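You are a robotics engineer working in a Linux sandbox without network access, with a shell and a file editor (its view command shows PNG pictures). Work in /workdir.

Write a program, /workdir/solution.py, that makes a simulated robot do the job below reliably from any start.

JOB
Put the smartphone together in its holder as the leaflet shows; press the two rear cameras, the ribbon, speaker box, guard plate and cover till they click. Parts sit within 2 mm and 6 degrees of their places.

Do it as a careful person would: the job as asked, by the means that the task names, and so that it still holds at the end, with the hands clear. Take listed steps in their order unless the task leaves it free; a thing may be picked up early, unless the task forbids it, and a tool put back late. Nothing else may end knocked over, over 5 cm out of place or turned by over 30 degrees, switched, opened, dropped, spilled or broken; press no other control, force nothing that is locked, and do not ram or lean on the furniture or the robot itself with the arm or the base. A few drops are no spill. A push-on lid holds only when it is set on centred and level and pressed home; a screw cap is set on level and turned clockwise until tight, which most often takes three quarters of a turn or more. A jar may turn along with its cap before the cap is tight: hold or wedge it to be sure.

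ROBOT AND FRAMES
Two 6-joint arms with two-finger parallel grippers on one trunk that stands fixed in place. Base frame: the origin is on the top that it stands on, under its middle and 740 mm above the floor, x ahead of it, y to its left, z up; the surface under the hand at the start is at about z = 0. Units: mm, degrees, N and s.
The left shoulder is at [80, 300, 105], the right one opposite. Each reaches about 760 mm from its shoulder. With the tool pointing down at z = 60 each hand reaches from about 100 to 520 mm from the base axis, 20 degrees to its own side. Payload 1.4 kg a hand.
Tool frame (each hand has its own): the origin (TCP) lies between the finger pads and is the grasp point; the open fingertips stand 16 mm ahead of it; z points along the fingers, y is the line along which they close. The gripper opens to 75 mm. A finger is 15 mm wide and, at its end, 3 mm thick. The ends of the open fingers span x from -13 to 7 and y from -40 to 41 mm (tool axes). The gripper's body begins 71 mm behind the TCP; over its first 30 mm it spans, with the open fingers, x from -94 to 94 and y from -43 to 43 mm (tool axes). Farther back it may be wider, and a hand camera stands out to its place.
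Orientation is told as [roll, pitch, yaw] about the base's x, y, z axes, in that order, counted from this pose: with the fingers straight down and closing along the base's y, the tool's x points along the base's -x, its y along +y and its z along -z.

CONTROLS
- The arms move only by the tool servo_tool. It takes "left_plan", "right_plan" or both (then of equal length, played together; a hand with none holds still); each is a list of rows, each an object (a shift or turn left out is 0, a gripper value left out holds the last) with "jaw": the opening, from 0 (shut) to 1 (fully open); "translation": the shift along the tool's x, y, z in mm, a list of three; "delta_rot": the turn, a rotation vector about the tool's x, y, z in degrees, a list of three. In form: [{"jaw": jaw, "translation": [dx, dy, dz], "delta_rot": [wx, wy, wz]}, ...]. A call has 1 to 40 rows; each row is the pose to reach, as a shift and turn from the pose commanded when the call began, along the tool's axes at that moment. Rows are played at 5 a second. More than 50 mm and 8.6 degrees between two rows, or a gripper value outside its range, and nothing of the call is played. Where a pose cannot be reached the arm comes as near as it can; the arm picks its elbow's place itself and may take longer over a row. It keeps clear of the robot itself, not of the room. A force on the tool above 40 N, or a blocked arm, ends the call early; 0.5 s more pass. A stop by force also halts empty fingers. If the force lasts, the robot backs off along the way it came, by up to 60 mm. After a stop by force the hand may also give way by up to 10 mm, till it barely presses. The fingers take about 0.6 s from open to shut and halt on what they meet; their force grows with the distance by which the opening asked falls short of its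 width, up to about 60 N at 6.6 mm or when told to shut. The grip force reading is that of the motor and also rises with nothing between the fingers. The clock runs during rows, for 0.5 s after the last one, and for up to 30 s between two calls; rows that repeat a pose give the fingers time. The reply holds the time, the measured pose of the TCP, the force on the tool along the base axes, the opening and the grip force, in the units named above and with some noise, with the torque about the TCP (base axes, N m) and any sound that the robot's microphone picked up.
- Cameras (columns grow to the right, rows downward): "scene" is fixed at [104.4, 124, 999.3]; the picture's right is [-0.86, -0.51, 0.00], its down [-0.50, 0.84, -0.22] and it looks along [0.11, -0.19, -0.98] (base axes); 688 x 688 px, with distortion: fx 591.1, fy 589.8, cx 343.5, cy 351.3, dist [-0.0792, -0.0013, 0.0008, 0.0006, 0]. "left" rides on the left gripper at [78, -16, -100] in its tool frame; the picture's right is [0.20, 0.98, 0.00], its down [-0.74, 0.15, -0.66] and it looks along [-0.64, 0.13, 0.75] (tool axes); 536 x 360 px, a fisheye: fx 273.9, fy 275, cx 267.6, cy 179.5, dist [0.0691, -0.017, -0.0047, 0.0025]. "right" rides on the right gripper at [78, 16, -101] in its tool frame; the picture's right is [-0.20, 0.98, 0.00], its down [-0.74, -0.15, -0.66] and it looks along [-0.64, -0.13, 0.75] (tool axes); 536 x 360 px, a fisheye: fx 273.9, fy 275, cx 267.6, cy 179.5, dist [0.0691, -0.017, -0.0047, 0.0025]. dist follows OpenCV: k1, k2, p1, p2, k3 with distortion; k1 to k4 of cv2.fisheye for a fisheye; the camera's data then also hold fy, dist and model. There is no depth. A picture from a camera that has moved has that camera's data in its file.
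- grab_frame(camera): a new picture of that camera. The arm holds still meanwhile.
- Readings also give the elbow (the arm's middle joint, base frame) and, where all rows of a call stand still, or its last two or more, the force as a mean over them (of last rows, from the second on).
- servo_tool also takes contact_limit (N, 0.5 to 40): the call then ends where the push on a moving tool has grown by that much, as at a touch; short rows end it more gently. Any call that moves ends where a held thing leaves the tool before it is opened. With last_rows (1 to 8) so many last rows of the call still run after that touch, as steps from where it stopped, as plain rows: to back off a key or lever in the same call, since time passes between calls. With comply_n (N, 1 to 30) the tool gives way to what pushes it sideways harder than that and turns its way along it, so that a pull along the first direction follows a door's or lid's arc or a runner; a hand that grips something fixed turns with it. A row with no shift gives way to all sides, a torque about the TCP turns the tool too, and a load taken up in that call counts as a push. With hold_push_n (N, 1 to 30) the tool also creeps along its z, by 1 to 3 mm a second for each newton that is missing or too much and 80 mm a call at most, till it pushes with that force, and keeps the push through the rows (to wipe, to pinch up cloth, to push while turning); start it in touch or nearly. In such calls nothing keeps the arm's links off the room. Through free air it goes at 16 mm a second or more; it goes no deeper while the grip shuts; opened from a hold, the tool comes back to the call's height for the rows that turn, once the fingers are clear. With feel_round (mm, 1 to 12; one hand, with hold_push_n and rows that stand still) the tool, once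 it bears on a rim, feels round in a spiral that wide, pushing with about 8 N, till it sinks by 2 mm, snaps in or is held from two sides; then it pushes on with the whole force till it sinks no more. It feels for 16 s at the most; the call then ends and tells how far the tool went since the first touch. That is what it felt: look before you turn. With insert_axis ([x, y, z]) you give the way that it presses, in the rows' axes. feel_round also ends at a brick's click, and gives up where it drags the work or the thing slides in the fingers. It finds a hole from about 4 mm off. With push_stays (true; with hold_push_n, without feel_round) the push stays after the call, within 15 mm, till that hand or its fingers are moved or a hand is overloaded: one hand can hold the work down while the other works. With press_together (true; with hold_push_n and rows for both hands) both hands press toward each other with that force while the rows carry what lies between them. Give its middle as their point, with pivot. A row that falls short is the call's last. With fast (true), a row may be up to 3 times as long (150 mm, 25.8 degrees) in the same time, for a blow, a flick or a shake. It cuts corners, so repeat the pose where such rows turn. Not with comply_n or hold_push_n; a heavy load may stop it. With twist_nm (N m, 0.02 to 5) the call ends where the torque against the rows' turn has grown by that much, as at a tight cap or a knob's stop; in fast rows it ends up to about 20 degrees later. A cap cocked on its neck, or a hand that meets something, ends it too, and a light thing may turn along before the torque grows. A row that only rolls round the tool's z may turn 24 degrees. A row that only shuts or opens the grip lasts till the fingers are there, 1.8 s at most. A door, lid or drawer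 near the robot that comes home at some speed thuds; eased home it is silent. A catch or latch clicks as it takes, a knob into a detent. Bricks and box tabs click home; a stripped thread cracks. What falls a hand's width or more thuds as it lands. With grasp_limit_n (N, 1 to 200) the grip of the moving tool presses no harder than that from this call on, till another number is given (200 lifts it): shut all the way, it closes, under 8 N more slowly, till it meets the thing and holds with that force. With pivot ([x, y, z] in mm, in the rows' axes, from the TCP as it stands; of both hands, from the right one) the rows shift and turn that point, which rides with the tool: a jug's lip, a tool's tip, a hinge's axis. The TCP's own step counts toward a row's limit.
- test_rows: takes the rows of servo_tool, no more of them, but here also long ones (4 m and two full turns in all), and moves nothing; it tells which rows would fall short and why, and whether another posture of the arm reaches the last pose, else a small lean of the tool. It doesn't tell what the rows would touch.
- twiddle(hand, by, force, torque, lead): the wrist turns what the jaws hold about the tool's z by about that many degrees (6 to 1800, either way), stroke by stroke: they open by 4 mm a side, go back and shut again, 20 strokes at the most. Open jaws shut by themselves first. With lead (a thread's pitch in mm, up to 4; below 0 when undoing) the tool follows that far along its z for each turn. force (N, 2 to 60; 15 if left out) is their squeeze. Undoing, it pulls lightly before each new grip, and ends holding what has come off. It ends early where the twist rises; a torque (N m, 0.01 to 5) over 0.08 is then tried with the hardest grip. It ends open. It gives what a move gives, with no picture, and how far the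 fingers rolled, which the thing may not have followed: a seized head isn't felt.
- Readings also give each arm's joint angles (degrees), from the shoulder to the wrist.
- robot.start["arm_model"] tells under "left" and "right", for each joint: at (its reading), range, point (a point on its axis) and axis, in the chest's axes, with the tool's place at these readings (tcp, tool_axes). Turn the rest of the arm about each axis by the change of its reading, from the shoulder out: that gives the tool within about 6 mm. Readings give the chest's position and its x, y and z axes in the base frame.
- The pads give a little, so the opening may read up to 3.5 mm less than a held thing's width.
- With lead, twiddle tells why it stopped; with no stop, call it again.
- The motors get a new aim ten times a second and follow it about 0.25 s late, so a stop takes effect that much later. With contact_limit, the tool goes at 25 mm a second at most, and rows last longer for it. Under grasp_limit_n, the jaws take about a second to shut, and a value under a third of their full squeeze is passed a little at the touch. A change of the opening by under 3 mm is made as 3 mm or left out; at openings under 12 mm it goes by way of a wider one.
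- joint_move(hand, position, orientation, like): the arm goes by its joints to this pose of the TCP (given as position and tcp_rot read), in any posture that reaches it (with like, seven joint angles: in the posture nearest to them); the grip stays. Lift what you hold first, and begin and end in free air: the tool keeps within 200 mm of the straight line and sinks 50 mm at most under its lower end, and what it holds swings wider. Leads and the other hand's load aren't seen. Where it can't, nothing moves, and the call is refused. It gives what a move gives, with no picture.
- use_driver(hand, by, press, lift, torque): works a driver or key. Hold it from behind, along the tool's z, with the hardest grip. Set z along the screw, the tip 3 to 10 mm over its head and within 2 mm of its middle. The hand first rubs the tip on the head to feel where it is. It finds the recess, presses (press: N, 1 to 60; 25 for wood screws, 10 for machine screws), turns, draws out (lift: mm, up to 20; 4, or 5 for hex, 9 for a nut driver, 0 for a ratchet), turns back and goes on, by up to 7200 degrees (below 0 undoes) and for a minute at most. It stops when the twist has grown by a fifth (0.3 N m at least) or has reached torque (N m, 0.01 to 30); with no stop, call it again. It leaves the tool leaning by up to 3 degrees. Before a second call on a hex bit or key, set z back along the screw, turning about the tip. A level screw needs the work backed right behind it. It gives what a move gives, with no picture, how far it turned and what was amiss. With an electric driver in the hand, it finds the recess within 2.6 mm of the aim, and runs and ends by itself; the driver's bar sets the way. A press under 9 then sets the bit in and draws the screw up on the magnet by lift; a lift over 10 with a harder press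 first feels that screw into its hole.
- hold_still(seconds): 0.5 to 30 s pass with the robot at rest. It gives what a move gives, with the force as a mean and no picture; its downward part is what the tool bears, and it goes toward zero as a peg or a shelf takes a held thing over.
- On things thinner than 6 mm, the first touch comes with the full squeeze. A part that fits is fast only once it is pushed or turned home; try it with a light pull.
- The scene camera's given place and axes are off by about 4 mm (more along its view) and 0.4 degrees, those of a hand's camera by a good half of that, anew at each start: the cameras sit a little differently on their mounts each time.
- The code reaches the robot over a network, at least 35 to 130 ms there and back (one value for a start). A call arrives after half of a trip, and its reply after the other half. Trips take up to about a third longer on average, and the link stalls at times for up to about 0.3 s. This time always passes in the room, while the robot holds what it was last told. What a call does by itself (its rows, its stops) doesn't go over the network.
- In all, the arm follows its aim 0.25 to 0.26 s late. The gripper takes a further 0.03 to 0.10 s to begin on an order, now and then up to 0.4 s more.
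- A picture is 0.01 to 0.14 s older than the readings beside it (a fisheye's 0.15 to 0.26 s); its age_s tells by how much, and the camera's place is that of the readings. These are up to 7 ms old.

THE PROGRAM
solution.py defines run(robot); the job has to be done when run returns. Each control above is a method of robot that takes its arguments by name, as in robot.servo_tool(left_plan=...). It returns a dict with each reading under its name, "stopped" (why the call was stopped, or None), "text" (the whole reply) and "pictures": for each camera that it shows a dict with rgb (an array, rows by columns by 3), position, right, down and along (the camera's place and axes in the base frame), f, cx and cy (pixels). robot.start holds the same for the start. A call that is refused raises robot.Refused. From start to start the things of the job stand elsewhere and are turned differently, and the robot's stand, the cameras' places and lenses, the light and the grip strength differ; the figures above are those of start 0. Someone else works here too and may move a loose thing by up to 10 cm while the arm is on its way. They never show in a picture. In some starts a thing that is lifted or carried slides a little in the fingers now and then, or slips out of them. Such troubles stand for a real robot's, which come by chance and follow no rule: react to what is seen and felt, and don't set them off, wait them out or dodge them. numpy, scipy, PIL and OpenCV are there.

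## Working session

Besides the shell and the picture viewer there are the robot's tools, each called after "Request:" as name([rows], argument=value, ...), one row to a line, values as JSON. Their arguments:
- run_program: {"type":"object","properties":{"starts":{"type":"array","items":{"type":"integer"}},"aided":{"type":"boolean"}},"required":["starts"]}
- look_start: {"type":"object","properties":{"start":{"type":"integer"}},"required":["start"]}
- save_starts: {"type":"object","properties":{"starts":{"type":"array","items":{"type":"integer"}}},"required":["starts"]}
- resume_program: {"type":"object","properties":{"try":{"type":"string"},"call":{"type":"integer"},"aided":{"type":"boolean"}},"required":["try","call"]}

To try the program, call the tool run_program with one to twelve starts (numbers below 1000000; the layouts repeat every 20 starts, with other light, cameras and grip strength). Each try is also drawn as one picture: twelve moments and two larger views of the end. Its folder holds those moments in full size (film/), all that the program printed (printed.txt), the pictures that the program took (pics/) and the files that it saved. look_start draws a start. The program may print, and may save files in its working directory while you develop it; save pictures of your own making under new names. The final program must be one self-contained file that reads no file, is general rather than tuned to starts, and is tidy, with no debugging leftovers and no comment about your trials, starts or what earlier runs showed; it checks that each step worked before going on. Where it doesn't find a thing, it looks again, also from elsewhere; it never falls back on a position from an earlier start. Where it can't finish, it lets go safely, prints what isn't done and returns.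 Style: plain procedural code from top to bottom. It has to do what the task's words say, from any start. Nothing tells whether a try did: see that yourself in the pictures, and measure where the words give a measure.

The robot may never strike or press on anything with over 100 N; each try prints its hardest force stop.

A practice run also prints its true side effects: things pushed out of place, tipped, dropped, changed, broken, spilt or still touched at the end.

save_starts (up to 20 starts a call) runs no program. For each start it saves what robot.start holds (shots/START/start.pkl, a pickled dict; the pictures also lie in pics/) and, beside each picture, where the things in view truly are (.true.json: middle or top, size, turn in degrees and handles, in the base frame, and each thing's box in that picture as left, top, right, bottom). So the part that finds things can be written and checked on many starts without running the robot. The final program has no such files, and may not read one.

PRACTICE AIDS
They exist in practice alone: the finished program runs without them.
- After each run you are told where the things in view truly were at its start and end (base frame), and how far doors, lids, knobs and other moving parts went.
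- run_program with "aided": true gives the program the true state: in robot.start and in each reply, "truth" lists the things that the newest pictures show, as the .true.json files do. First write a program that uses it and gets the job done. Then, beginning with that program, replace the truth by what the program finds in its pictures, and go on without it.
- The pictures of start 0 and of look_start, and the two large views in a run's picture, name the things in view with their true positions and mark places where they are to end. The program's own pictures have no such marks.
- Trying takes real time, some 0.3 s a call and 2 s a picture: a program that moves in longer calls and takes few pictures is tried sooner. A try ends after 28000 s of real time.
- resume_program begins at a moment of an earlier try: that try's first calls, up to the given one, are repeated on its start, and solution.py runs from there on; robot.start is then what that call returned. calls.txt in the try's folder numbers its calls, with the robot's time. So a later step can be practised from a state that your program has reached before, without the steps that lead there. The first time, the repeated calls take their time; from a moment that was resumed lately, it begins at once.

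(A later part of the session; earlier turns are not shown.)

```bash
cd /workdir && sed -n 330,760p solution.py
```

```text
    """How well the picture matches the models across each visible edge point of the bodies `movers`, for
    shifts of up to `reach` pixels."""
    lens = view['lens']
    X = np.concatenate([apply(bodies[k][1], bodies[k][0]['points']) for k in movers])
    along = np.concatenate([bodies[k][0]['tangents'] @ bodies[k][1][:3, :3].T for k in movers])
    at = project(lens, X)
    keep = np.flatnonzero(in_picture(view, at))
    distance = np.linalg.norm(X[keep], axis=1)
    keep = keep[cast(X[keep] / distance[:, None], bodies)[1] > distance - 0.05]
    if len(keep) < 3:
        return None
    X, at = X[keep], at[keep]
    along = project(lens, X + 0.1 * along[keep]) - at
    along /= np.linalg.norm(along, axis=1, keepdims=True) + 1e-9
    across = along[:, ::-1] * (1, -1)
    step = blur / 2
    half = np.arange(-8.5, 9) * step
    colours = cast(rays_of(lens, at[:, None] + half[:, None] * across[:, None]), bodies)[0]
    colours = np.array([colours[..., :3] * (1 + shine * colours[..., 3:]) for shine in (-0.4, 0.25)])
    own = np.linalg.norm(colours[:, :, 9] - colours[:, :, 8], axis=2)
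    expected = np.diff(gaussian_filter1d(colours ** GAMMA, 2.2, axis=2, mode='nearest') ** (1 / GAMMA), axis=2)
    window = np.exp(-0.5 * (np.arange(-8, 9) / 4.0) ** 2)[:, None]
    n = int(np.ceil(reach / step))
    line = at[:, None] + (np.arange(-8.5 - n, 9 + n) * step)[:, None] * across[:, None]
    seen = sum(sample(view['image'], line + k * blur * along[:, None]) for k in (-1, 0, 1)) / 3
    seen = np.diff(gaussian_filter1d(seen, 2 * np.sqrt(max(0.1, 1 - (0.8 / blur) ** 2)), axis=1, mode='nearest'), axis=1)
    seen = np.lib.stride_tricks.sliding_window_view(seen, 17, axis=1)
    strength = np.sqrt((window * expected ** 2).sum((2, 3))) + 1e-6
    match = (np.einsum('nsck,vnkc->vns', seen, window * expected) / strength[..., None]).max(0)
    energy = np.einsum('nsck,k->ns', seen ** 2, window[:, 0])
    good = ((own > 20) & (strength > 6)).any(0)
    if good.sum() < 3:
        return None
    return {'X': X[good], 'at': at[good], 'across': across[good], 'step': step,
            'match': match[good], 'score': (match / np.sqrt(energy + 30))[good]}


def pixel_shifts(view, edges, T):
    """Pixels by which each edge point moves across its edge per mm and degree of pose T, in T's own axes."""
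    columns = []
    for unit in np.eye(6) * 0.01:
        moved = apply(T @ pose(unit[:3], unit[3:]) @ inv(T), edges['X'])
        columns.append(((project(view['lens'], moved) - edges['at']) * edges['across']).sum(1) / 0.01)
    return np.array(columns).T


def nearest_peaks(edges, guess, radius):
    """Shift, in pixels, and score of the best match within `radius` of each guess."""
    match, step = edges['match'], edges['step']
    shifts = (np.arange(match.shape[1]) - match.shape[1] // 2) * step
    peak = np.zeros(match.shape, bool)
    peak[:, 1:-1] = (match[:, 1:-1] >= match[:, :-2]) & (match[:, 1:-1] > match[:, 2:])
    merit = np.where(peak & (edges['score'] > 0.45), edges['score'], 0) * np.maximum(0, 1 - ((shifts - guess[:, None]) / radius) ** 2)
    k, rows = np.clip(merit.argmax(1), 1, len(shifts) - 2), np.arange(len(match))
    a, b, c = (match[rows, k + j] for j in (-1, 0, 1))
    fine = np.clip(0.5 * (a - c) / np.minimum(a - 2 * b + c, -1e-6), -1, 1)
    return shifts[k] + fine * step, np.where(merit[rows, k] > 0, edges['score'][rows, k], 0)


def best_guess(edges, spread, reach):
    """The change of pose, of many tried, under which the most edge points find a match."""
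    J, merits = edges['shifts'], np.maximum(edges['score'], 0) ** 2
    scale = np.minimum(spread, reach / 2 / (np.sqrt((J ** 2).mean(0)) + 1e-6))
    best, last, rng = np.zeros((1, 6)), merits.shape[1] - 1, np.random.default_rng(0)
    for shrink in (1, 0.5, 0.25, 0.12):
        tries = np.r_[best, best[rng.integers(len(best), size=1500)] + rng.normal(size=(1500, 6)) * scale * shrink]
        k = np.clip(np.rint(tries @ J.T / edges['step']).astype(int) + last // 2, 0, last)
        merit = merits[np.arange(len(J)), k].mean(1) - 0.004 * ((tries / spread) ** 2).sum(1)
        best = tries[np.argsort(-merit)[:12]]
    return best[0]


def fit(views, bodies, movers, pivot, spread, reach):
    """The motion of the bodies `movers`, as one, that lays their edges on those of the pictures.

    `spread` is the doubt about their pose (3 x mm, 3 x degrees) in the axes of `pivot`, and `reach` how many pixels
    away edges are sought. Also returns the share of the edge points that were confirmed."""
    spread, total, motion = np.maximum(spread, 1e-3), np.zeros(6), np.eye(4)
    for r in [r for r in (reach, reach / 3) if r > 3.5] + [3.0, 1.6]:
        found = []
        for view in views:
            to_camera = inv(view['camera'])
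            posed = [(body, to_camera @ motion @ T if k in movers else to_camera @ T) for k, (body, T) in enumerate(bodies)]
            edges = edge_scores(view, posed + view['blockers'], movers, r + 1, max(0.8, r / 10))
            if edges is not None:
                found.append({**edges, 'shifts': pixel_shifts(view, edges, to_camera @ motion @ pivot)})
        if not found:
            return motion, 0.0
        edges = {key: np.concatenate([e[key] for e in found]) for key in ('match', 'score', 'shifts')}
        J, edges['step'] = edges['shifts'], found[0]['step']
        change = best_guess(edges, spread, r) if r == reach and r > 3.5 else np.zeros(6)
        for radius in np.geomspace(min(r, 4.0), max(1.0, min(r, 4.0) / 2.5), 5):
            shift, score = nearest_peaks(edges, J @ change, radius * 1.3)
            miss = shift - J @ change
            weight = score ** 3 / (1 + (miss / (radius / 3)) ** 2) / 0.4 ** 2
            normal = J.T @ (weight[:, None] * J) + np.diag(spread ** -2.0)
            change = np.linalg.solve(normal, J.T @ (weight * shift) - total / spread ** 2)
        motion, total = motion @ pivot @ pose(change[:3], change[3:]) @ inv(pivot), total + change
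    return motion, np.mean((score > 0.6) & (abs(miss) < 0.7))


# ---------------------------------------------------------------- searching a picture


def hues(image):
    """Red and blue as against green, and brightness, on a scale on which the light only adds a constant."""
    logs = np.log(np.maximum(image, 0) + 20).astype(np.float32)
    return np.dstack([logs[..., 0] - logs[..., 1], logs[..., 2] - logs[..., 1], logs[..., 1] / 2])


def tints(image, valid, width):
    """The hues of an image as differences from the surroundings."""
    planes = hues(image) * valid[..., None]
    weight = cv2.GaussianBlur(valid.astype(np.float32), (0, 0), width) + 1e-4
    return ((planes - cv2.GaussianBlur(planes, (0, 0), width) / weight[..., None]) * valid[..., None]).astype(np.float32)


def ground_grid(half, step):
    x, y = np.meshgrid(*(np.arange(-int(h / step), int(h / step) + 1) * step for h in half))
    return np.dstack([x, y, np.zeros_like(x)])


def search(view, bodies, area, half, count, ground=WOOD):
    """Where the bodies, posed about their common origin, are seen within `half` (x, y) of the pose `area` and on
    its plane, in any heading. Returns the poses of the `count` best matches, the best first."""
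    size = abs(np.concatenate([apply(T, body['points']) for body, T in bodies])).max(0)
    step = max(0.6, np.sqrt(size[0] * size[1]) / 20)
    grid = ground_grid(size[:2] + 5 * step, step / 3)
    rays = grid - (0, 0, 3000)
    colours, _, owner = cast(rays / np.linalg.norm(rays, axis=2, keepdims=True), [(b, pose((0, 0, -3000)) @ T) for b, T in bodies])
    colours = cv2.GaussianBlur(np.where(owner[..., None] < 0, ground, colours[..., :3]), (0, 0), 2.5)
    reach = int(np.hypot(*size[:2]) / step) + 6
    points = ground_grid(np.array(half) + reach * step, step)
    X = apply(inv(view['camera']) @ area, points + (0, 0, size[2] * 0.7))
    at = project(view['lens'], X)
    valid = in_picture(view, at) & (X[..., 2] > 0.4 * np.linalg.norm(X, axis=2))
    if view['blockers']:
        clear = cast(X / np.linalg.norm(X, axis=2, keepdims=True), view['blockers'])[2] < 0
        valid &= cv2.erode(clear.astype(np.uint8), np.ones((3, 3))) > 0
    image = tints(cv2.GaussianBlur(sample(cv2.GaussianBlur(view['image'], (0, 0), 0.8), at), (0, 0), 0.6), valid, 5)
    energy = (image ** 2).sum(2)
    best, heading = -1.0, 0
    for yaw in range(-180, 180, 6):
        spots = apply(flat(0, 0, 0, -yaw), ground_grid([(reach + 0.5) * step] * 2, step))[..., :2] * 3 / step
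        inside = (abs(spots) < np.array(grid.shape[1::-1]) // 2).all(2)
        pattern = tints(sample(colours, spots + np.array(grid.shape[1::-1]) // 2), inside, 5)
        own = (pattern ** 2).sum()
        local = np.maximum(cv2.matchTemplate(energy, inside.astype(np.float32), cv2.TM_CCORR), 0)
        score = cv2.matchTemplate(image, pattern, cv2.TM_CCORR) / np.sqrt(own * (local + 0.1 * own))
        best, heading = np.maximum(best, score), np.where(score > best, yaw, heading)
    found = []
    for _ in range(count):
        row, column = np.unravel_index(best.argmax(), best.shape)
        found.append(area @ flat(*points[row + reach, column + reach], heading[row, column]))
        cv2.circle(best, (int(column), int(row)), int(max(min(size[:2]), 8) / step), -1, -1)
    return found


# ---------------------------------------------------------------- arms

DOWN = np.diag([-1.0, 1.0, -1.0, 1.0])
FULL_GAP = 75.0
STIFFNESS = np.array([1.4, 1.4, 1.4, 0.17, 0.17, 0.17])  # N m per degree


def tool_pose(reply, side):
    T = pose(reply[side + '_position'])
    T[:3, :3] = Rotation.from_euler('xyz', reply[side + '_tcp_rot'], degrees=True).as_matrix()
    return T @ DOWN


def make_arm(robot, side, things):
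    spec, chest = robot.start['arm_model'][side], np.array(robot.start['chest position'])
    joints = [k for k, axis in enumerate(spec['axis']) if any(axis)]
    axes, tool = np.array(spec['axis'])[joints], pose(chest + spec['tcp'])
    tool[:3, :3] = Rotation.from_matrix(np.array(spec['tool_axes']).T).as_matrix()
    arm = {'robot': robot, 'side': side, 'things': things, 'sees': {}, 'clicks': 0, 'parked': False, 'tool': tool,
           'chance': np.random.default_rng(0),
           'axes': axes / np.linalg.norm(axes, axis=1, keepdims=True), 'points': np.array(spec['point'])[joints] + chest,
           'zero': np.array(spec['at'])[joints], 'limits': np.array(spec['range'])[joints]}
    arm['joints'] = arm['zero']
    note(arm, robot.start)
    arm['aim'], arm['trail'] = arm['joints'], {-1: np.zeros(6), 1: np.zeros(6)}
    arm['mount'] = inv(arm['pose']) @ camera_pose(robot.start['pictures'][side])
    return arm


def forward(arm, q):
    """The tool's pose at the joint angles q, and the fingertips' shift and turn per degree of each joint."""
    T, axes, points = np.eye(4), [], []
    for axis, point, angle in zip(arm['axes'], arm['points'], q - arm['zero']):
        axes.append(T[:3, :3] @ axis)
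        points.append(apply(T, point))
        step = pose(turn=axis * angle)
        step[:3, 3] = point - step[:3, :3] @ point
        T = T @ step
    T = T @ arm['tool']
    return T, np.c_[np.radians(np.cross(axes, apply(T, (0, 0, TIP)) - points)), axes].T


def inverse(arm, goal, q=None):
    """Joint angles that put the tool at `goal`, or None."""
    if q is None:
        away = goal[:2, 3] - arm['points'][0, :2]
        heading, sense = np.degrees(np.arctan2(away[1], away[0])), arm['axes'][0, 2]
        q = np.array([heading * sense, 35, 90, 55, 90, wrap(heading - yaw_of(goal @ DOWN)) * sense])
    tip = pose((0, 0, TIP))
    for _ in range(25):
        T, J = forward(arm, q)
        miss = gap_to(goal @ tip, T @ tip)
        if abs(miss).max() < 0.002:
            return np.r_[q[:5], wrap(q[5])]
        step = np.linalg.solve(J.T @ J + 1e-4 * np.eye(6), J.T @ miss)
        q = q + step * min(1, 20 / abs(step).max())
    return None


def friction(arm, q):
    """Degrees by which each joint trails its aim; at the shoulder this grows with the reach."""
    return np.array([0.37, -0.195 * forward(arm, q)[1][2, 1], 0.88, 0.58, 0.68, 0.6])


def from_foot(arm, T):
    """Level distance of a pose from the axis on which the arm stands."""
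    return np.linalg.norm(T[:2, 3] - arm['points'][0, :2])


def leeway(arm, q):
    """Degrees, or steps of 3 mm, that the joints keep from their limits and the hand from the arm's own foot."""
    if q is None:
        return -np.inf
    return min((q - arm['limits'][:, 0]).min(), (arm['limits'][:, 1] - q).min(), 2 * (146 - q[2]),
               (from_foot(arm, forward(arm, q)[0] @ arm['mount']) - 82) / 3)


def clicked(reply):
    return 'snap' in reply['text'] or 'click' in reply['text']


def note(arm, reply):
    side = arm['side']
    arm['pose'], arm['gap'], arm['squeeze'] = tool_pose(reply, side), reply[side + '_finger_gap'], reply[side + '_finger_force']
    arm['clicks'] += clicked(reply)
    q = inverse(arm, arm['pose'], arm['joints'])
    arm['joints'] = np.delete(reply[side + '_joint angles'], 2) if q is None else q


def order(arm, control, **arguments):
    """Use one of the robot's controls and take note of its readings."""
    try:
        reply = getattr(arm['robot'], control)(**arguments)
    except arm['robot'].Refused as refusal:
        raise Mishap(refusal)
    note(arm, reply)
    return reply


def gripping(arm, width):
    return width - 2.4 < arm['gap'] < width + 1 and arm['squeeze'] > 3


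def play(arm, aims, gap=None, **options):
    """Send the arm through a list of joint aims, a row each.

    Raises Gone if the held part slips out, and Mishap if the move is cut short in any other way."""
    path = [arm['aim']]
    for q in np.clip(aims, *(arm['limits'] + (0.3, -0.3)).T):
        way = gap_to(forward(arm, q)[0], forward(arm, path[-1])[0])
        count = 1 + int(max(np.linalg.norm(way[:3]) / 46, np.linalg.norm(way[3:]) / 8.2))
        path += list(np.linspace(path[-1], q, count + 1)[1:])
    for first in range(1, len(path), 40):
        start, rows = forward(arm, arm['aim'])[0], []
        for q in path[first:first + 40]:
            step = inv(start) @ forward(arm, q)[0]
            rows.append({'translation': step[:3, 3].tolist(), 'delta_rot': turn_of(step).tolist()})
            if gap is not None:
                rows[-1]['jaw'] = float(np.clip(gap / FULL_GAP, 0, 1))
        reply = order(arm, 'servo_tool', **{arm['side'] + '_plan': rows}, **options)
        trouble = reply['stopped'] or 'out of reach' in reply['text'] and 'out of reach'
        arm['aim'], arm['parked'] = arm['joints'] if trouble else q, False
        if held_by(arm) and gap is None and not gripping(arm, arm['grip']['width']):
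            raise Gone(held_by(arm), 'has left the fingers')
        if trouble:
            raise Mishap(trouble)


def reset_aim(arm, q):
    """Tell the arm its pose outright, so that the rows that follow start from a known aim."""
    T = forward(arm, q)[0]
    angles = Rotation.from_matrix((T @ DOWN)[:3, :3]).as_euler('xyz', degrees=True)
    order(arm, 'joint_move', hand=arm['side'], position=T[:3, 3].tolist(), orientation=angles.tolist(), like=np.insert(q, 2, 0).tolist())
    arm['aim'] = q


def steps(arm, start, end, stride):
    """Joint angles from `start` to `end`, with the tool's height changing evenly and no step too long."""
    heights = [forward(arm, q)[0][2, 3] for q in (start, end)]
    count = 1
    while True:
        path, poses = [], [forward(arm, start)[0]]
        for t in np.arange(1, count + 1) / count:
            q = start + (end - start) * t
            T = forward(arm, q)[0]
            T[2, 3] = np.interp(t, (0, 1), heights)
            level = inverse(arm, T, q)
            path.append(level if leeway(arm, level) > 1 else q)
            poses.append(forward(arm, path[-1])[0])
        gaps = np.array([gap_to(a, b) for a, b in zip(poses, poses[1:])])
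        excess = max(np.linalg.norm(gaps[:, :3], axis=1).max() / stride, np.linalg.norm(gaps[:, 3:], axis=1).max() / 7.5)
        if excess <= 1:
            return path
        count = max(count + 1, int(np.ceil(count * excess)))


def glide(arm, stops, stride=36.0):
    """Aims that take the arm from where it stands through the stops, each joint led by as much as it trails."""
    aims, lead = [], np.zeros(6)
    here = stuck = arm['joints']
    for stop in stops:
        for q in steps(arm, here, stop, stride):
            moving = abs(q - stuck) > 0.1
            before, lead = lead, np.where(moving, np.sign(q - stuck) * friction(arm, q), lead)
            aims += [here + lead] * int(abs(lead - before)[1:4].max() > 0.5) + [q + lead]
            here, stuck = q, np.where(moving, q, stuck)
    return aims


# ---------------------------------------------------------------- moves

CRUISE = 66.0  # height of the TCP on its way
RUN_UP = 7.0  # length of the slow descent that ends a move


def raised(T, by):
    return pose((0, 0, by)) @ T


def drawn_to(arm, T, distance):
    way = T[:2, 3] - arm['points'][0, :2]
    return flat(*way * (distance / np.linalg.norm(way) - 1)) @ T


def within_reach(arm, goal):
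    """Joint angles for `goal`, or for the nearest pose that lies more in the middle of the reach and is turned less."""
    distance = from_foot(arm, goal)
    for shift in range(0, 200, 6):
        q = inverse(arm, drawn_to(arm, goal, distance + shift * np.sign(300 - distance)))
        if q is not None:
            q[5] = np.clip(q[5], arm['limits'][5, 0] + 3, arm['limits'][5, 1] - 3)
        if leeway(arm, q) > 2:
            return q
    return arm['joints']


def route(arm, goal):
    """Stops on the way to `goal`: up to cruising height, round the arm's own foot and down, unless it is close by."""
    way = gap_to(goal, arm['pose'])
    if np.linalg.norm(way[:2]) < 8 + 0.5 * abs(way[2]) and np.linalg.norm(way[3:]) < 10:
        return []
    ends = []
    for T in (arm['pose'], goal):
        above = raised(T, max(0, CRUISE - T[2, 3]))
        ends.append([above] * int(T[2, 3] < CRUISE - 8) + [drawn_to(arm, above, 215)] * int(from_foot(arm, T) < 195))
    return [within_reach(arm, T) for T in ends[0] + ends[1][::-1]]


def travel(arm, goal, gap=None):
    aims = glide(arm, route(arm, goal) + [within_reach(arm, goal)])
    play(arm, aims + aims[-1:] * 2, gap)


def rise(arm, height, gap=None):
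    """Lift the tool straight up."""
    aims = glide(arm, [within_reach(arm, raised(arm['pose'], height))], max(2.0, height / 5))
    play(arm, aims + aims[-1:], gap)


def jaws(arm, gap, rows=3, **options):
    play(arm, [arm['joints']] * rows, gap, **options)


def run_up(arm, q):
    """A joint motion that brings the fingertips straight down to q, and in which every joint turns."""
    J = forward(arm, q)[1][:3]
    options = []
    for elbow in (-1.2, 1.2):
        turn = np.array([1.0, 0, elbow, 0, 0, 1.0])
        turn[[1, 3, 4]] = np.linalg.solve(J[:, [1, 3, 4]], (0, 0, -RUN_UP) - J @ turn)
        options.append(turn)
    return max(options, key=lambda turn: min(abs(turn[[1, 3]])))


def leaning_to(arm, goal):
    """Joint angles for `goal`, with the hand leaning a little about the fingertips if a joint is at its limit."""
    tip = apply(goal, (0, 0, TIP))
    axis = np.cross((0, 0, 1), tip - arm['points'][0])
    for angle in sorted(range(-7, 8), key=abs):
        q = inverse(arm, pose(tip, axis * angle / np.linalg.norm(axis)) @ pose(-tip) @ goal)
        if leeway(arm, q) > 2:
            return q
    raise Mishap('out of reach')


def settle(arm, goal, gap=None, learn=0.7):
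    """Come down on `goal` slowly and with all joints turning the same way each time, so friction and play repeat."""
    q = leaning_to(arm, goal)
    turn = run_up(arm, q)
    lead, trail = np.sign(turn) * friction(arm, q), arm['trail'][np.sign(turn[2])]
    ramp = [q - turn - lead + trail] * 2 + [q - turn * t + lead + trail for t in (1.15, 0.92, 0.69, 0.46, 0.23, 0, 0)]
    stops = route(arm, raised(goal, RUN_UP)) + [q - turn] * int(np.linalg.norm(gap_to(goal, arm['pose'])[:3]) > 6)
    play(arm, glide(arm, stops) + ramp, gap)
    trail += learn * np.clip(q - arm['joints'], -1, 1)


def lean(arm, force):
    """Joint offsets with which the fingertips push with `force` (N along the base's axes)."""
    torque = np.degrees(forward(arm, arm['joints'])[1][:3].T @ force) / 1000
    return torque / STIFFNESS + np.sign(torque) * friction(arm, arm['joints']) * (0, 1, 1, 0, 0, 0)


def ease(arm, aim, rows=4, **options):
    """Shift the aim slowly to `aim` and stay there a moment."""
    play(arm, list(np.linspace(arm['aim'], aim, rows + 1)[1:]) + [aim] * 2, **options)


def back_off(arm):
    """After a mishap, bring the hand up into free air."""
    if not arm['parked']:
        try:
            rise(arm, max(CRUISE + 5 - arm['pose'][2, 3], 5))
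            reset_aim(arm, within_reach(arm, arm['pose']))
```

```bash
cd /workdir && sed -n 760,1160p solution.py
```

```text
            reset_aim(arm, within_reach(arm, arm['pose']))
        except (Mishap, Gone):
            pass


def park(arm):
    """Draw the hand in and swing it out to its own side, clear of the other arm and of the scene camera's view."""
    if not arm['parked']:
        x, y = arm['points'][0, :2]
        heading = np.degrees(np.arctan2(arm['pose'][1, 3] - y, arm['pose'][0, 3] - x))
        drawn_in, aside = (flat(x, y, 0, angle) @ flat(210, 0, 130) @ DOWN for angle in (heading, np.sign(y) * 55))
        play(arm, glide(arm, route(arm, drawn_in) + [within_reach(arm, drawn_in), within_reach(arm, aside)]))
        reset_aim(arm, within_reach(arm, aside))
        arm['parked'] = True


def clear_way(arms, arm):
    for other in arms:
        if other is not arm:
            park(other)


# ---------------------------------------------------------------- keeping track of things
# things[name] is (what it lies on or the side of the hand that holds it, its pose there). What stands on the table
# has no entry; each arm keeps its own pose for it in arm['sees'], since the two arms' readings err differently.


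def where(arm, name):
    if name == arm['side']:
        return arm['pose']
    if name not in arm['things']:
        return arm['sees'][name]
    parent, T = arm['things'][name]
    return where(arm, parent) @ T


def lineage(arm, name):
    return [name] + (lineage(arm, arm['things'][name][0]) if name in arm['things'] else [])


def put(arm, name, T, parent=None):
    """Record that `name` was seen at pose T, on `parent` or where it was before."""
    if parent is None and name not in arm['things']:
        arm['sees'][name] = T
    else:
        parent = parent or arm['things'][name][0]
        arm['things'][name] = (parent, inv(where(arm, parent)) @ T)


def held_by(arm):
    return next((name for name, (parent, _) in arm['things'].items() if parent == arm['side']), None)


def hand_bodies(arm):
    T = inv(arm['mount'])
    return [(FINGERS[side], T @ pose((0, side * arm['gap'] / 2, 0))) for side in (-1, 1)] + [(PALM, T)]


def view_of(picture, camera, blockers=()):
    return {'lens': picture, 'image': picture['rgb'].astype(np.float32), 'camera': camera, 'blockers': list(blockers)}


def look(arm):
    reply = arm['robot'].grab_frame(camera=arm['side'])
    arm['clicks'] += clicked(reply)
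    arm['view'] = view_of(reply['pictures'][arm['side']], arm['pose'] @ arm['mount'], hand_bodies(arm))
    return arm['view']


def find_fingers(arm, picture):
    """Set the camera's place on the hand from where the open fingers stand in its picture."""
    motion, share = fit([view_of(picture, np.eye(4))], hand_bodies(arm), [0, 1, 2], inv(arm['mount']),
                        np.array([3, 3, 3, 0.25, 0.25, 0.25]), 20)
    if share > 0.6:
        arm['mount'] = arm['mount'] @ inv(motion)
    return share


def track(arm, views, name, station, spread, reach=3.0, pivot=None):
    """Fit `name`, with all that lies on it, to pictures of `station`. Returns its pose and the share confirmed."""
    names = [n for n in SHAPES if lineage(arm, n)[-1] in (station, arm['side'])]
    movers = [k for k, n in enumerate(names) if name in lineage(arm, n)]
    motion, share = fit(views, [(SHAPES[n], where(arm, n)) for n in names], movers, where(arm, name) if pivot is None else pivot,
                        np.r_[spread[:5], 0 if name in ROUND else spread[5]], reach)
    return motion @ where(arm, name), share


def likeness(arm, view, name):
    """From -1 to 1: how much more the picture looks as it would with a part where it is thought to be than without."""
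    station, size, to_camera = lineage(arm, name)[-1], abs(SHAPES[name]['points']).max(0), inv(view['camera'])
    step = max(0.5, size[0] / 30)
    X = apply(to_camera @ where(arm, name), ground_grid(size[:2] + 8, step) + (0, 0, size[2] / 2))
    at = project(view['lens'], X)
    seen, inside, misses = hues(sample(view['image'], at)), in_picture(view, at), []
    for without in (None, name):
        bodies = [(body, to_camera @ where(arm, station) @ T) for body, T in group(arm, station, without)]
        drawn = cast(X / np.linalg.norm(X, axis=2, keepdims=True), bodies + view['blockers'])[0][..., :3]
        misses.append((seen - hues(cv2.GaussianBlur(drawn ** GAMMA, (0, 0), 0.5 / step) ** (1 / GAMMA)))[inside])
    if not inside.any():
        return 0.0
    weight = np.linalg.norm(misses[0] - misses[1], axis=1)
    errors = [weight @ np.linalg.norm(miss - np.median(miss, axis=0), axis=1) for miss in misses]
    return (errors[1] - errors[0]) / (sum(errors) + 1e-6)


def locate(arm, view, station, doubt, least):
    """Pose of a station in a picture and the share of its edges confirmed, or None if that stays under `least`.

    `doubt` (mm) is how far it may have seemed to move."""
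    pivot, best = pose(apply(arm['pose'], (0, 0, TIP))), (None, 0.0)
    for wider in (min(doubt, 5), 12, 25):
        T, share = track(arm, [view], station, station, [wider] * 3 + [wider / 3] * 3, min(2.5 * wider + 1, 45), pivot)
        if share > best[1] + 0.06:
            best = T, share
        if best[1] > (0.9 if wider < doubt else least):
            return best
    return None


def sight(arm, view, station, doubt):
    """Update the pose of a station from a picture, by its own edges alone if what lies on it has been moved or
    covered up. False if it isn't there."""
    bare = {**arm, 'things': {name: entry for name, entry in arm['things'].items() if lineage(arm, name)[-1] != station}}
    found = locate(arm, view, station, doubt, 0.5) or locate(bare, view, station, doubt, 0.66)
    if found:
        put(arm, station, found[0])
    return bool(found)


def observe(arm, base, doubt):
    """Take a picture and update the pose of the station that `base` belongs to. Raises Gone if it is gone."""
    view, station = look(arm), lineage(arm, base)[-1]
    if not sight(arm, view, station, doubt):
        raise Gone(station, 'is not seen in its place')
    if station == 'holder':
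        put(arm, 'frame', track(arm, [view], 'frame', station, (0.15, 0.15, 0.01, 0.01, 0.01, 0.15))[0])
    return view


def first_things():
    things = {name: (rest, flat(*place)) for name, (rest, place, _) in ON_REST.items()}
    return {**things, 'frame': ('holder', np.eye(4))}


def on_station(arm, name):
    """The pose of a thing in the axes of its station."""
    parent, T = arm['things'].get(name, (None, np.eye(4)))
    return on_station(arm, parent) @ T if parent else T


def group(arm, station, without=None):
    """The bodies of a station, posed about its origin."""
    return [(SHAPES[n], on_station(arm, n)) for n in SHAPES if lineage(arm, n)[-1] == station and without not in lineage(arm, n)]


def height_over(bodies, points):
    """How high points stand over the bodies below them, or over the table."""
    eye = pose((0, 0, -1e5))
    X = apply(eye, points)
    distance = np.linalg.norm(X, axis=1)
    depth = cast(X / distance[:, None], [(body, eye @ T) for body, T in bodies])[1]
    return np.minimum(depth - distance, points[:, 2])


def headroom(bodies, tool, gaps, margin=0.5):
    """Height of the fingers over the bodies, with the tool at a pose among them and any of these openings."""
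    points = [(x, side * (gap / 2 + y), TIP - up)
              for up in (0, 1, 2, 4, 7) for gap in gaps for side in (-1, 1)
              for x in np.linspace(-3.8 - 1.16 * up - margin, 6.5 + margin, 14 + 2 * up)
              for y in np.linspace(-margin, 2.7 + 0.2 * up + margin, 6)]
    return height_over(bodies, apply(tool, points)).min()


def confirm(arm, views, name, spread, reach):
    """Update the pose of a part from pictures. Raises Gone if it isn't there."""
    T, share = track(arm, views, name, lineage(arm, name)[-1], spread, reach)
    put(arm, name, T)
    like = np.mean([likeness(arm, view, name) for view in views])
    if share + min(like, 3 * like - 0.1) < 0.6:
        raise Gone(name, 'is not seen in its place')


def examine(arm, name, spread, reach=4):
    """Look at a part from two sides and update its pose."""
    first = observe(arm, name, 5)
    seen_from = inv(where(arm, arm['things'][name][0])) @ first['camera']
    above = flat(*where(arm, name)[:3, 3] + (0, 0, 30 + TIP), yaw_of(arm['pose'] @ DOWN))
    travel(arm, max((above @ flat(0, 0, 0, turn) @ DOWN for turn in (-70, 70)), key=lambda T: leeway(arm, inverse(arm, T))))
    second = observe(arm, name, 8)
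    first['camera'] = where(arm, arm['things'][name][0]) @ seen_from
    confirm(arm, [first, second], name, spread, reach)


# ---------------------------------------------------------------- finding things

TABLE = flat(300, -100), (250, 550)  # middle and half sides of the part of the table that the arms can reach
FARTHEST = 385  # while looking about, the hand stays this side of the tall things at the table's back
STATIONS = ('small rest', 'holder', 'rear cover', 'large rest')


def upright(T):
    return flat(T[0, 3], T[1, 3], 0, yaw_of(T))


def overlook(arms, spot, height):
    """Hold a hand over a spot of the table, or as near to it as it safely gets. Returns that arm and its picture."""
    spot = min(spot[0], FARTHEST), spot[1]
    arm = min(arms, key=lambda arm: from_foot(arm, flat(*spot)) + 200 * arm['parked'] - 2000 * bool(held_by(arm)))
    clear_way(arms, arm)
    x, y = arm['points'][0, :2]
    above = flat(*spot, height, np.degrees(np.arctan2(spot[1] - y, spot[0] - x))) @ DOWN
    travel(arm, drawn_to(arm, above, np.clip(from_foot(arm, above) + 15, 200, 420)), None if held_by(arm) else FULL_GAP)
    return arm, look(arm)


def spot_station(arms, station, spot, half):
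    """Look for a station within `half` mm of a spot and, if it is there, tell both arms its pose."""
    arm, view = overlook(arms, spot, 115)
    best, last = (0.0, None), arm['sees'].get(station)
    starts = [T @ flat(0, 0, 0, yaw) for T in search(view, group(arm, station), flat(*spot[:2]), (half, half), 2) for yaw in (0, 180)]
    for seen, share in filter(None, (locate({**arm, 'sees': {station: T}}, view, station, 12, 0.65) for T in starts)):
        merit = share if last is None else share - abs(wrap(yaw_of(seen) - yaw_of(last))) / 900
        middle = project(view['lens'], apply(inv(view['camera']), seen[:3, 3]))
        if merit > best[0] and in_picture(view, middle) and tilt_of(seen) < 25 and abs(seen[2, 3]) < 40:
            best = merit, seen
    if best[1] is not None:
        for each in arms:
            each['sees'][station] = best[1] if each is arm else upright(best[1])
    return best[1] is not None


def lying_pose(bodies, name, T):
    """How a part comes to lie on the bodies when it is let down from the pose T."""
    points = SHAPES[name]['points']
    half, low = abs(points[:, :2]).max(0) - 0.7, points[:, 2].min()
    grid = np.array([(x, y, 0) for x in np.linspace(-1, 1, 11) for y in np.linspace(-1, 1, 11)])
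    sole, hollow = grid * np.r_[half, 0], 5.5 * (name == 'rear cover') * (abs(grid).max(1) < 1)
    ground = 50 - height_over(bodies, apply(upright(T), sole) + (0, 0, 50)) - hollow
    z, dx, dy = linprog((1, 0, 0), -np.c_[np.ones(len(sole)), sole[:, :2]], -ground, bounds=[(0, 50), (-1, 1), (-1, 1)]).x
    return upright(T) @ pose((0, 0, z - low), np.degrees(np.arctan((dy, -dx, 0))))


def outside(arm, station, point):
    """Level distance of a point from a station."""
    beyond = abs(apply(inv(where(arm, station)), point)[:2]) - abs(SHAPES[station]['points'][:, :2]).max(0)
    return np.linalg.norm(np.maximum(beyond, 0))


def guesses(arm, view, name, near, spot, half):
    """Ways in which a loose part may lie within `half` mm of a spot: a station, and the part's pose on it."""
    area, eye = where(arm, near[0]) @ flat(*apply(inv(where(arm, near[0])), spot)[:2]), view['camera'][:3, 3]
    if 'holder' in near:
        yield 'holder', on_station(arm, PARTS[name]['base']) @ raised(PARTS[name]['seat'], 1)
    for ground, height in [(WOOD, 0), (GREY, 5)] + [(DIM, 14), (BLUE, 10)] * ('holder' in near):
        for T in search(view, [(SHAPES[name], np.eye(4))], area @ flat(0, 0, height), (half, half), 4, ground):
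            station = min(near, key=lambda s: outside(arm, s, T[:3, 3]))
            bodies, to_station = group(arm, station), inv(where(arm, station))
            ray = apply(to_station, eye + np.linspace(1.15, 0.85, 120)[:, None] * (T[:3, 3] - eye))
            point = ray[np.flatnonzero(np.r_[True, height_over(bodies, ray[1:]) < 0])[-1]]
            for yaw in [yaw_of(arm['sees'][name])] if name in ROUND else yaw_of(T) + np.array([0, 90, 180, 270]):
                yield station, lying_pose(bodies, name, flat(*point, yaw + yaw_of(to_station)))


def recognise(arm, view, name, spot, half):
    """The best match for a loose part within `half` mm of a spot: its merit, up to 2, its pose and the station by it."""
    things, spot = arm['things'], np.r_[spot[:2], 0]
    near = [s for s in STATIONS if s not in things and s != name and outside(arm, s, spot) < half + 70]
    near = sorted((s for s in near if sight(arm, view, s, 12)), key=lambda s: outside(arm, s, spot))
    best, tried, doubt = (0, None, None), [], 1.5 + abs(SHAPES[name]['points']).max() / 12
    for station, lying in guesses(arm, view, name, near, spot, half) if near else ():
        if any((abs(gap_to(lying, other)) < (1, 1, 1, 9, 9, 4)).all() for other in tried) or any(
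                np.linalg.norm(gap_to(lying, other)[:2]) < 4 and lying[2, 3] > other[2, 3]
                for body, other in group(arm, station) if abs(body['points']).max() < 8):
            continue
        tried.append(lying)
        trial = {**arm, 'things': {**things, name: (station, lying)}}
        seen, share = track(trial, [view], name, station, (doubt, doubt, doubt / 3, 3, 3, 6), 3.5 * doubt)
        put(trial, name, seen)
        turned = abs(wrap(yaw_of(seen) - yaw_of(arm['sees'][name])))
        merit = share + likeness(trial, view, name) - turned / 1200 if share > 0.35 else 0
        if merit > best[0]:
            best = merit, seen, station
    return best


def spot_part(arms, name, spot, half, least):
    """Look for a loose part within `half` mm of a spot and, if it shows with a merit of `least`, record how it lies."""
    arm, view = overlook(arms, spot, 80)
    merit, T, station = recognise(arm, view, name, spot, half)
    if merit < least:
        return False
    put(arm, name, T, station)
    try:
        travel(arm, flat(*T[:3, 3] + (0, 0, 30 + TIP), yaw_of(arm['pose'] @ DOWN)) @ DOWN)
        examine(arm, name, (1, 1, 0.5, 2, 2, 4))
    except Gone:
        del arm['things'][name]
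        return False
    return True


def places_to_look(arms, name):
    """Spots at which to look for a thing, and how far round them: where it was last seen, where the scene camera
    seems to show it, and then all over the table."""
    last = arms[0]['sees'].get(name)
    if last is not None:
        yield last[:3, 3], 130 if name in STATIONS else 70
    if name not in STATIONS:
        yield apply(where(arms[0], ON_REST[name][0]), ON_REST[name][1]), 70
        for angle in np.radians((0, 90, 180, 270)):
            yield last[:2, 3] + 75 * np.array([np.cos(angle), np.sin(angle)]), 70
    if abs(SHAPES[name]['points']).max() > 20:
        for arm in arms:
            park(arm)
        picture = arms[0]['robot'].grab_frame(camera='scene')['pictures']['scene']
        for T in search(view_of(picture, camera_pose(picture)), group(arms[0], name), *TABLE, 3):
            yield T[:3, 3], 60
    step = 200 if name in STATIONS else 120
    spots = [(x, y) for x in range(180, 450, step) for y in range(-560, 480, step)]
    for spot in sorted(spots, key=lambda spot: np.linalg.norm(spot - (TABLE[0] if last is None else last)[:2, 3]))[:14]:
        yield spot, 0.65 * step


def find(arms, name):
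    """Find a station, or a part that has gone astray. False if it is nowhere to be seen."""
    loose = name in PARTS and name in arms[0]['sees']
    for least, count in (1.1, 6 * loose), (0.75, None):
        for spot, half in islice(places_to_look(arms, name), count):
            if name in STATIONS and spot_station(arms, name, spot, half) or loose and spot_part(arms, name, spot, half, least):
                return True
    return False


def lose(arms, name):
    """Record that a thing is no longer where it was thought to be."""
    last = upright(where(min(arms, key=lambda arm: arm['parked']), name))
    arms[0]['things'].pop(name, None)
    for arm in arms:
        arm['sees'][name] = last


# ---------------------------------------------------------------- fine positioning


def miss_of(arm, base, target):
    """Shift and turn from the fingertips to where they are when the tool is at `target`, a pose on thing `base`."""
    tip = pose((0, 0, TIP))
    return gap_to(where(arm, base) @ target @ tip, arm['pose'] @ tip)


def stray(miss, size, unit=1.0):
    """How far a shift and turn (x, y, degrees) take the corners of a rectangle with half sides `size`, counted in
    a unit that may differ between x and y."""
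    return ((abs(miss[..., :2]) + np.radians(abs(miss[..., 2:])) * np.array(size)[::-1]) / unit).max(-1)


def trim(arm, base, target, within, size, tries=7):
    """Step the wrist's joints, while friction holds the others, until the tips are over `target`. True if they are."""
    rest, axes = arm['joints'].copy(), flat(0, 0, 0, yaw_of(where(arm, base)))[:3, :3].T
    lead = np.sign(run_up(arm, rest)) * friction(arm, rest)
    J = axes @ forward(arm, rest)[1][[0, 1, 5], 3:]
    scatter, kicks = arm['chance'].normal(size=(200, 3)) * 0.11, np.zeros(6)
    for attempt in range(tries + 1):
        miss = axes @ miss_of(arm, base, target)[[0, 1, 5]]
        if stray(miss, size, within) < 1:
            return True
        if attempt == tries or np.linalg.norm(miss[:2]) > 3:
            return False
        options, weights = [], np.r_[np.min(within) / within * np.ones(2), np.radians(max(size) + 3)]
        for joints in ([0], [1], [2], [0, 1], [0, 2], [1, 2], [0, 1, 2]):
            turn = np.linalg.lstsq(J[:, joints] * weights[:, None], miss * weights, rcond=None)[0]
            left = stray(miss - (turn + scatter[:, joints]) @ J[:, joints].T, size, within)
            options.append((np.mean(left < 1) - 0.03 * left.mean() - abs(turn).max() / 20, np.array(joints) + 3, turn))
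        _, joints, turn = max(options, key=lambda option: option[0])
        rest[joints] += turn / np.clip(kicks[joints], 1, 3)
        kicks[joints] += 1
        push = lead * np.isin(range(6), joints)
        play(arm, [rest - arm['chance'].uniform(1.8, 2.8, 6) * push] * 2 + [rest + push] * 3)
        observe(arm, base, 2)


def hover(arm, base, target, gap=None):
    """Travel to well over `target`, a pose on `base`, and look from there."""
    goal = where(arm, base) @ target
    travel(arm, raised(goal, max(38, CRUISE - goal[2, 3])), gap)
    observe(arm, base, 12)


def approach(arm, base, target, gap=None):
    """Come to 12 mm over `target`, a pose on `base`, looking on the way, and return the picture from there."""
    way = gap_to(where(arm, base) @ target, arm['pose'])
    if np.linalg.norm(way[:2]) > 15 or np.linalg.norm(way[3:]) > 10:
        hover(arm, base, target, gap)
    settle(arm, where(arm, base) @ raised(target, 12), gap)
    return observe(arm, base, 5)


def bring(arm, base, target, within, size, band):
    """Bring the tool to `target`, a pose on `base`, to `within` mm sideways and `band` mm in height."""
    for attempt in range(10):
        settle(arm, where(arm, base) @ target, None, 0.35)
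```

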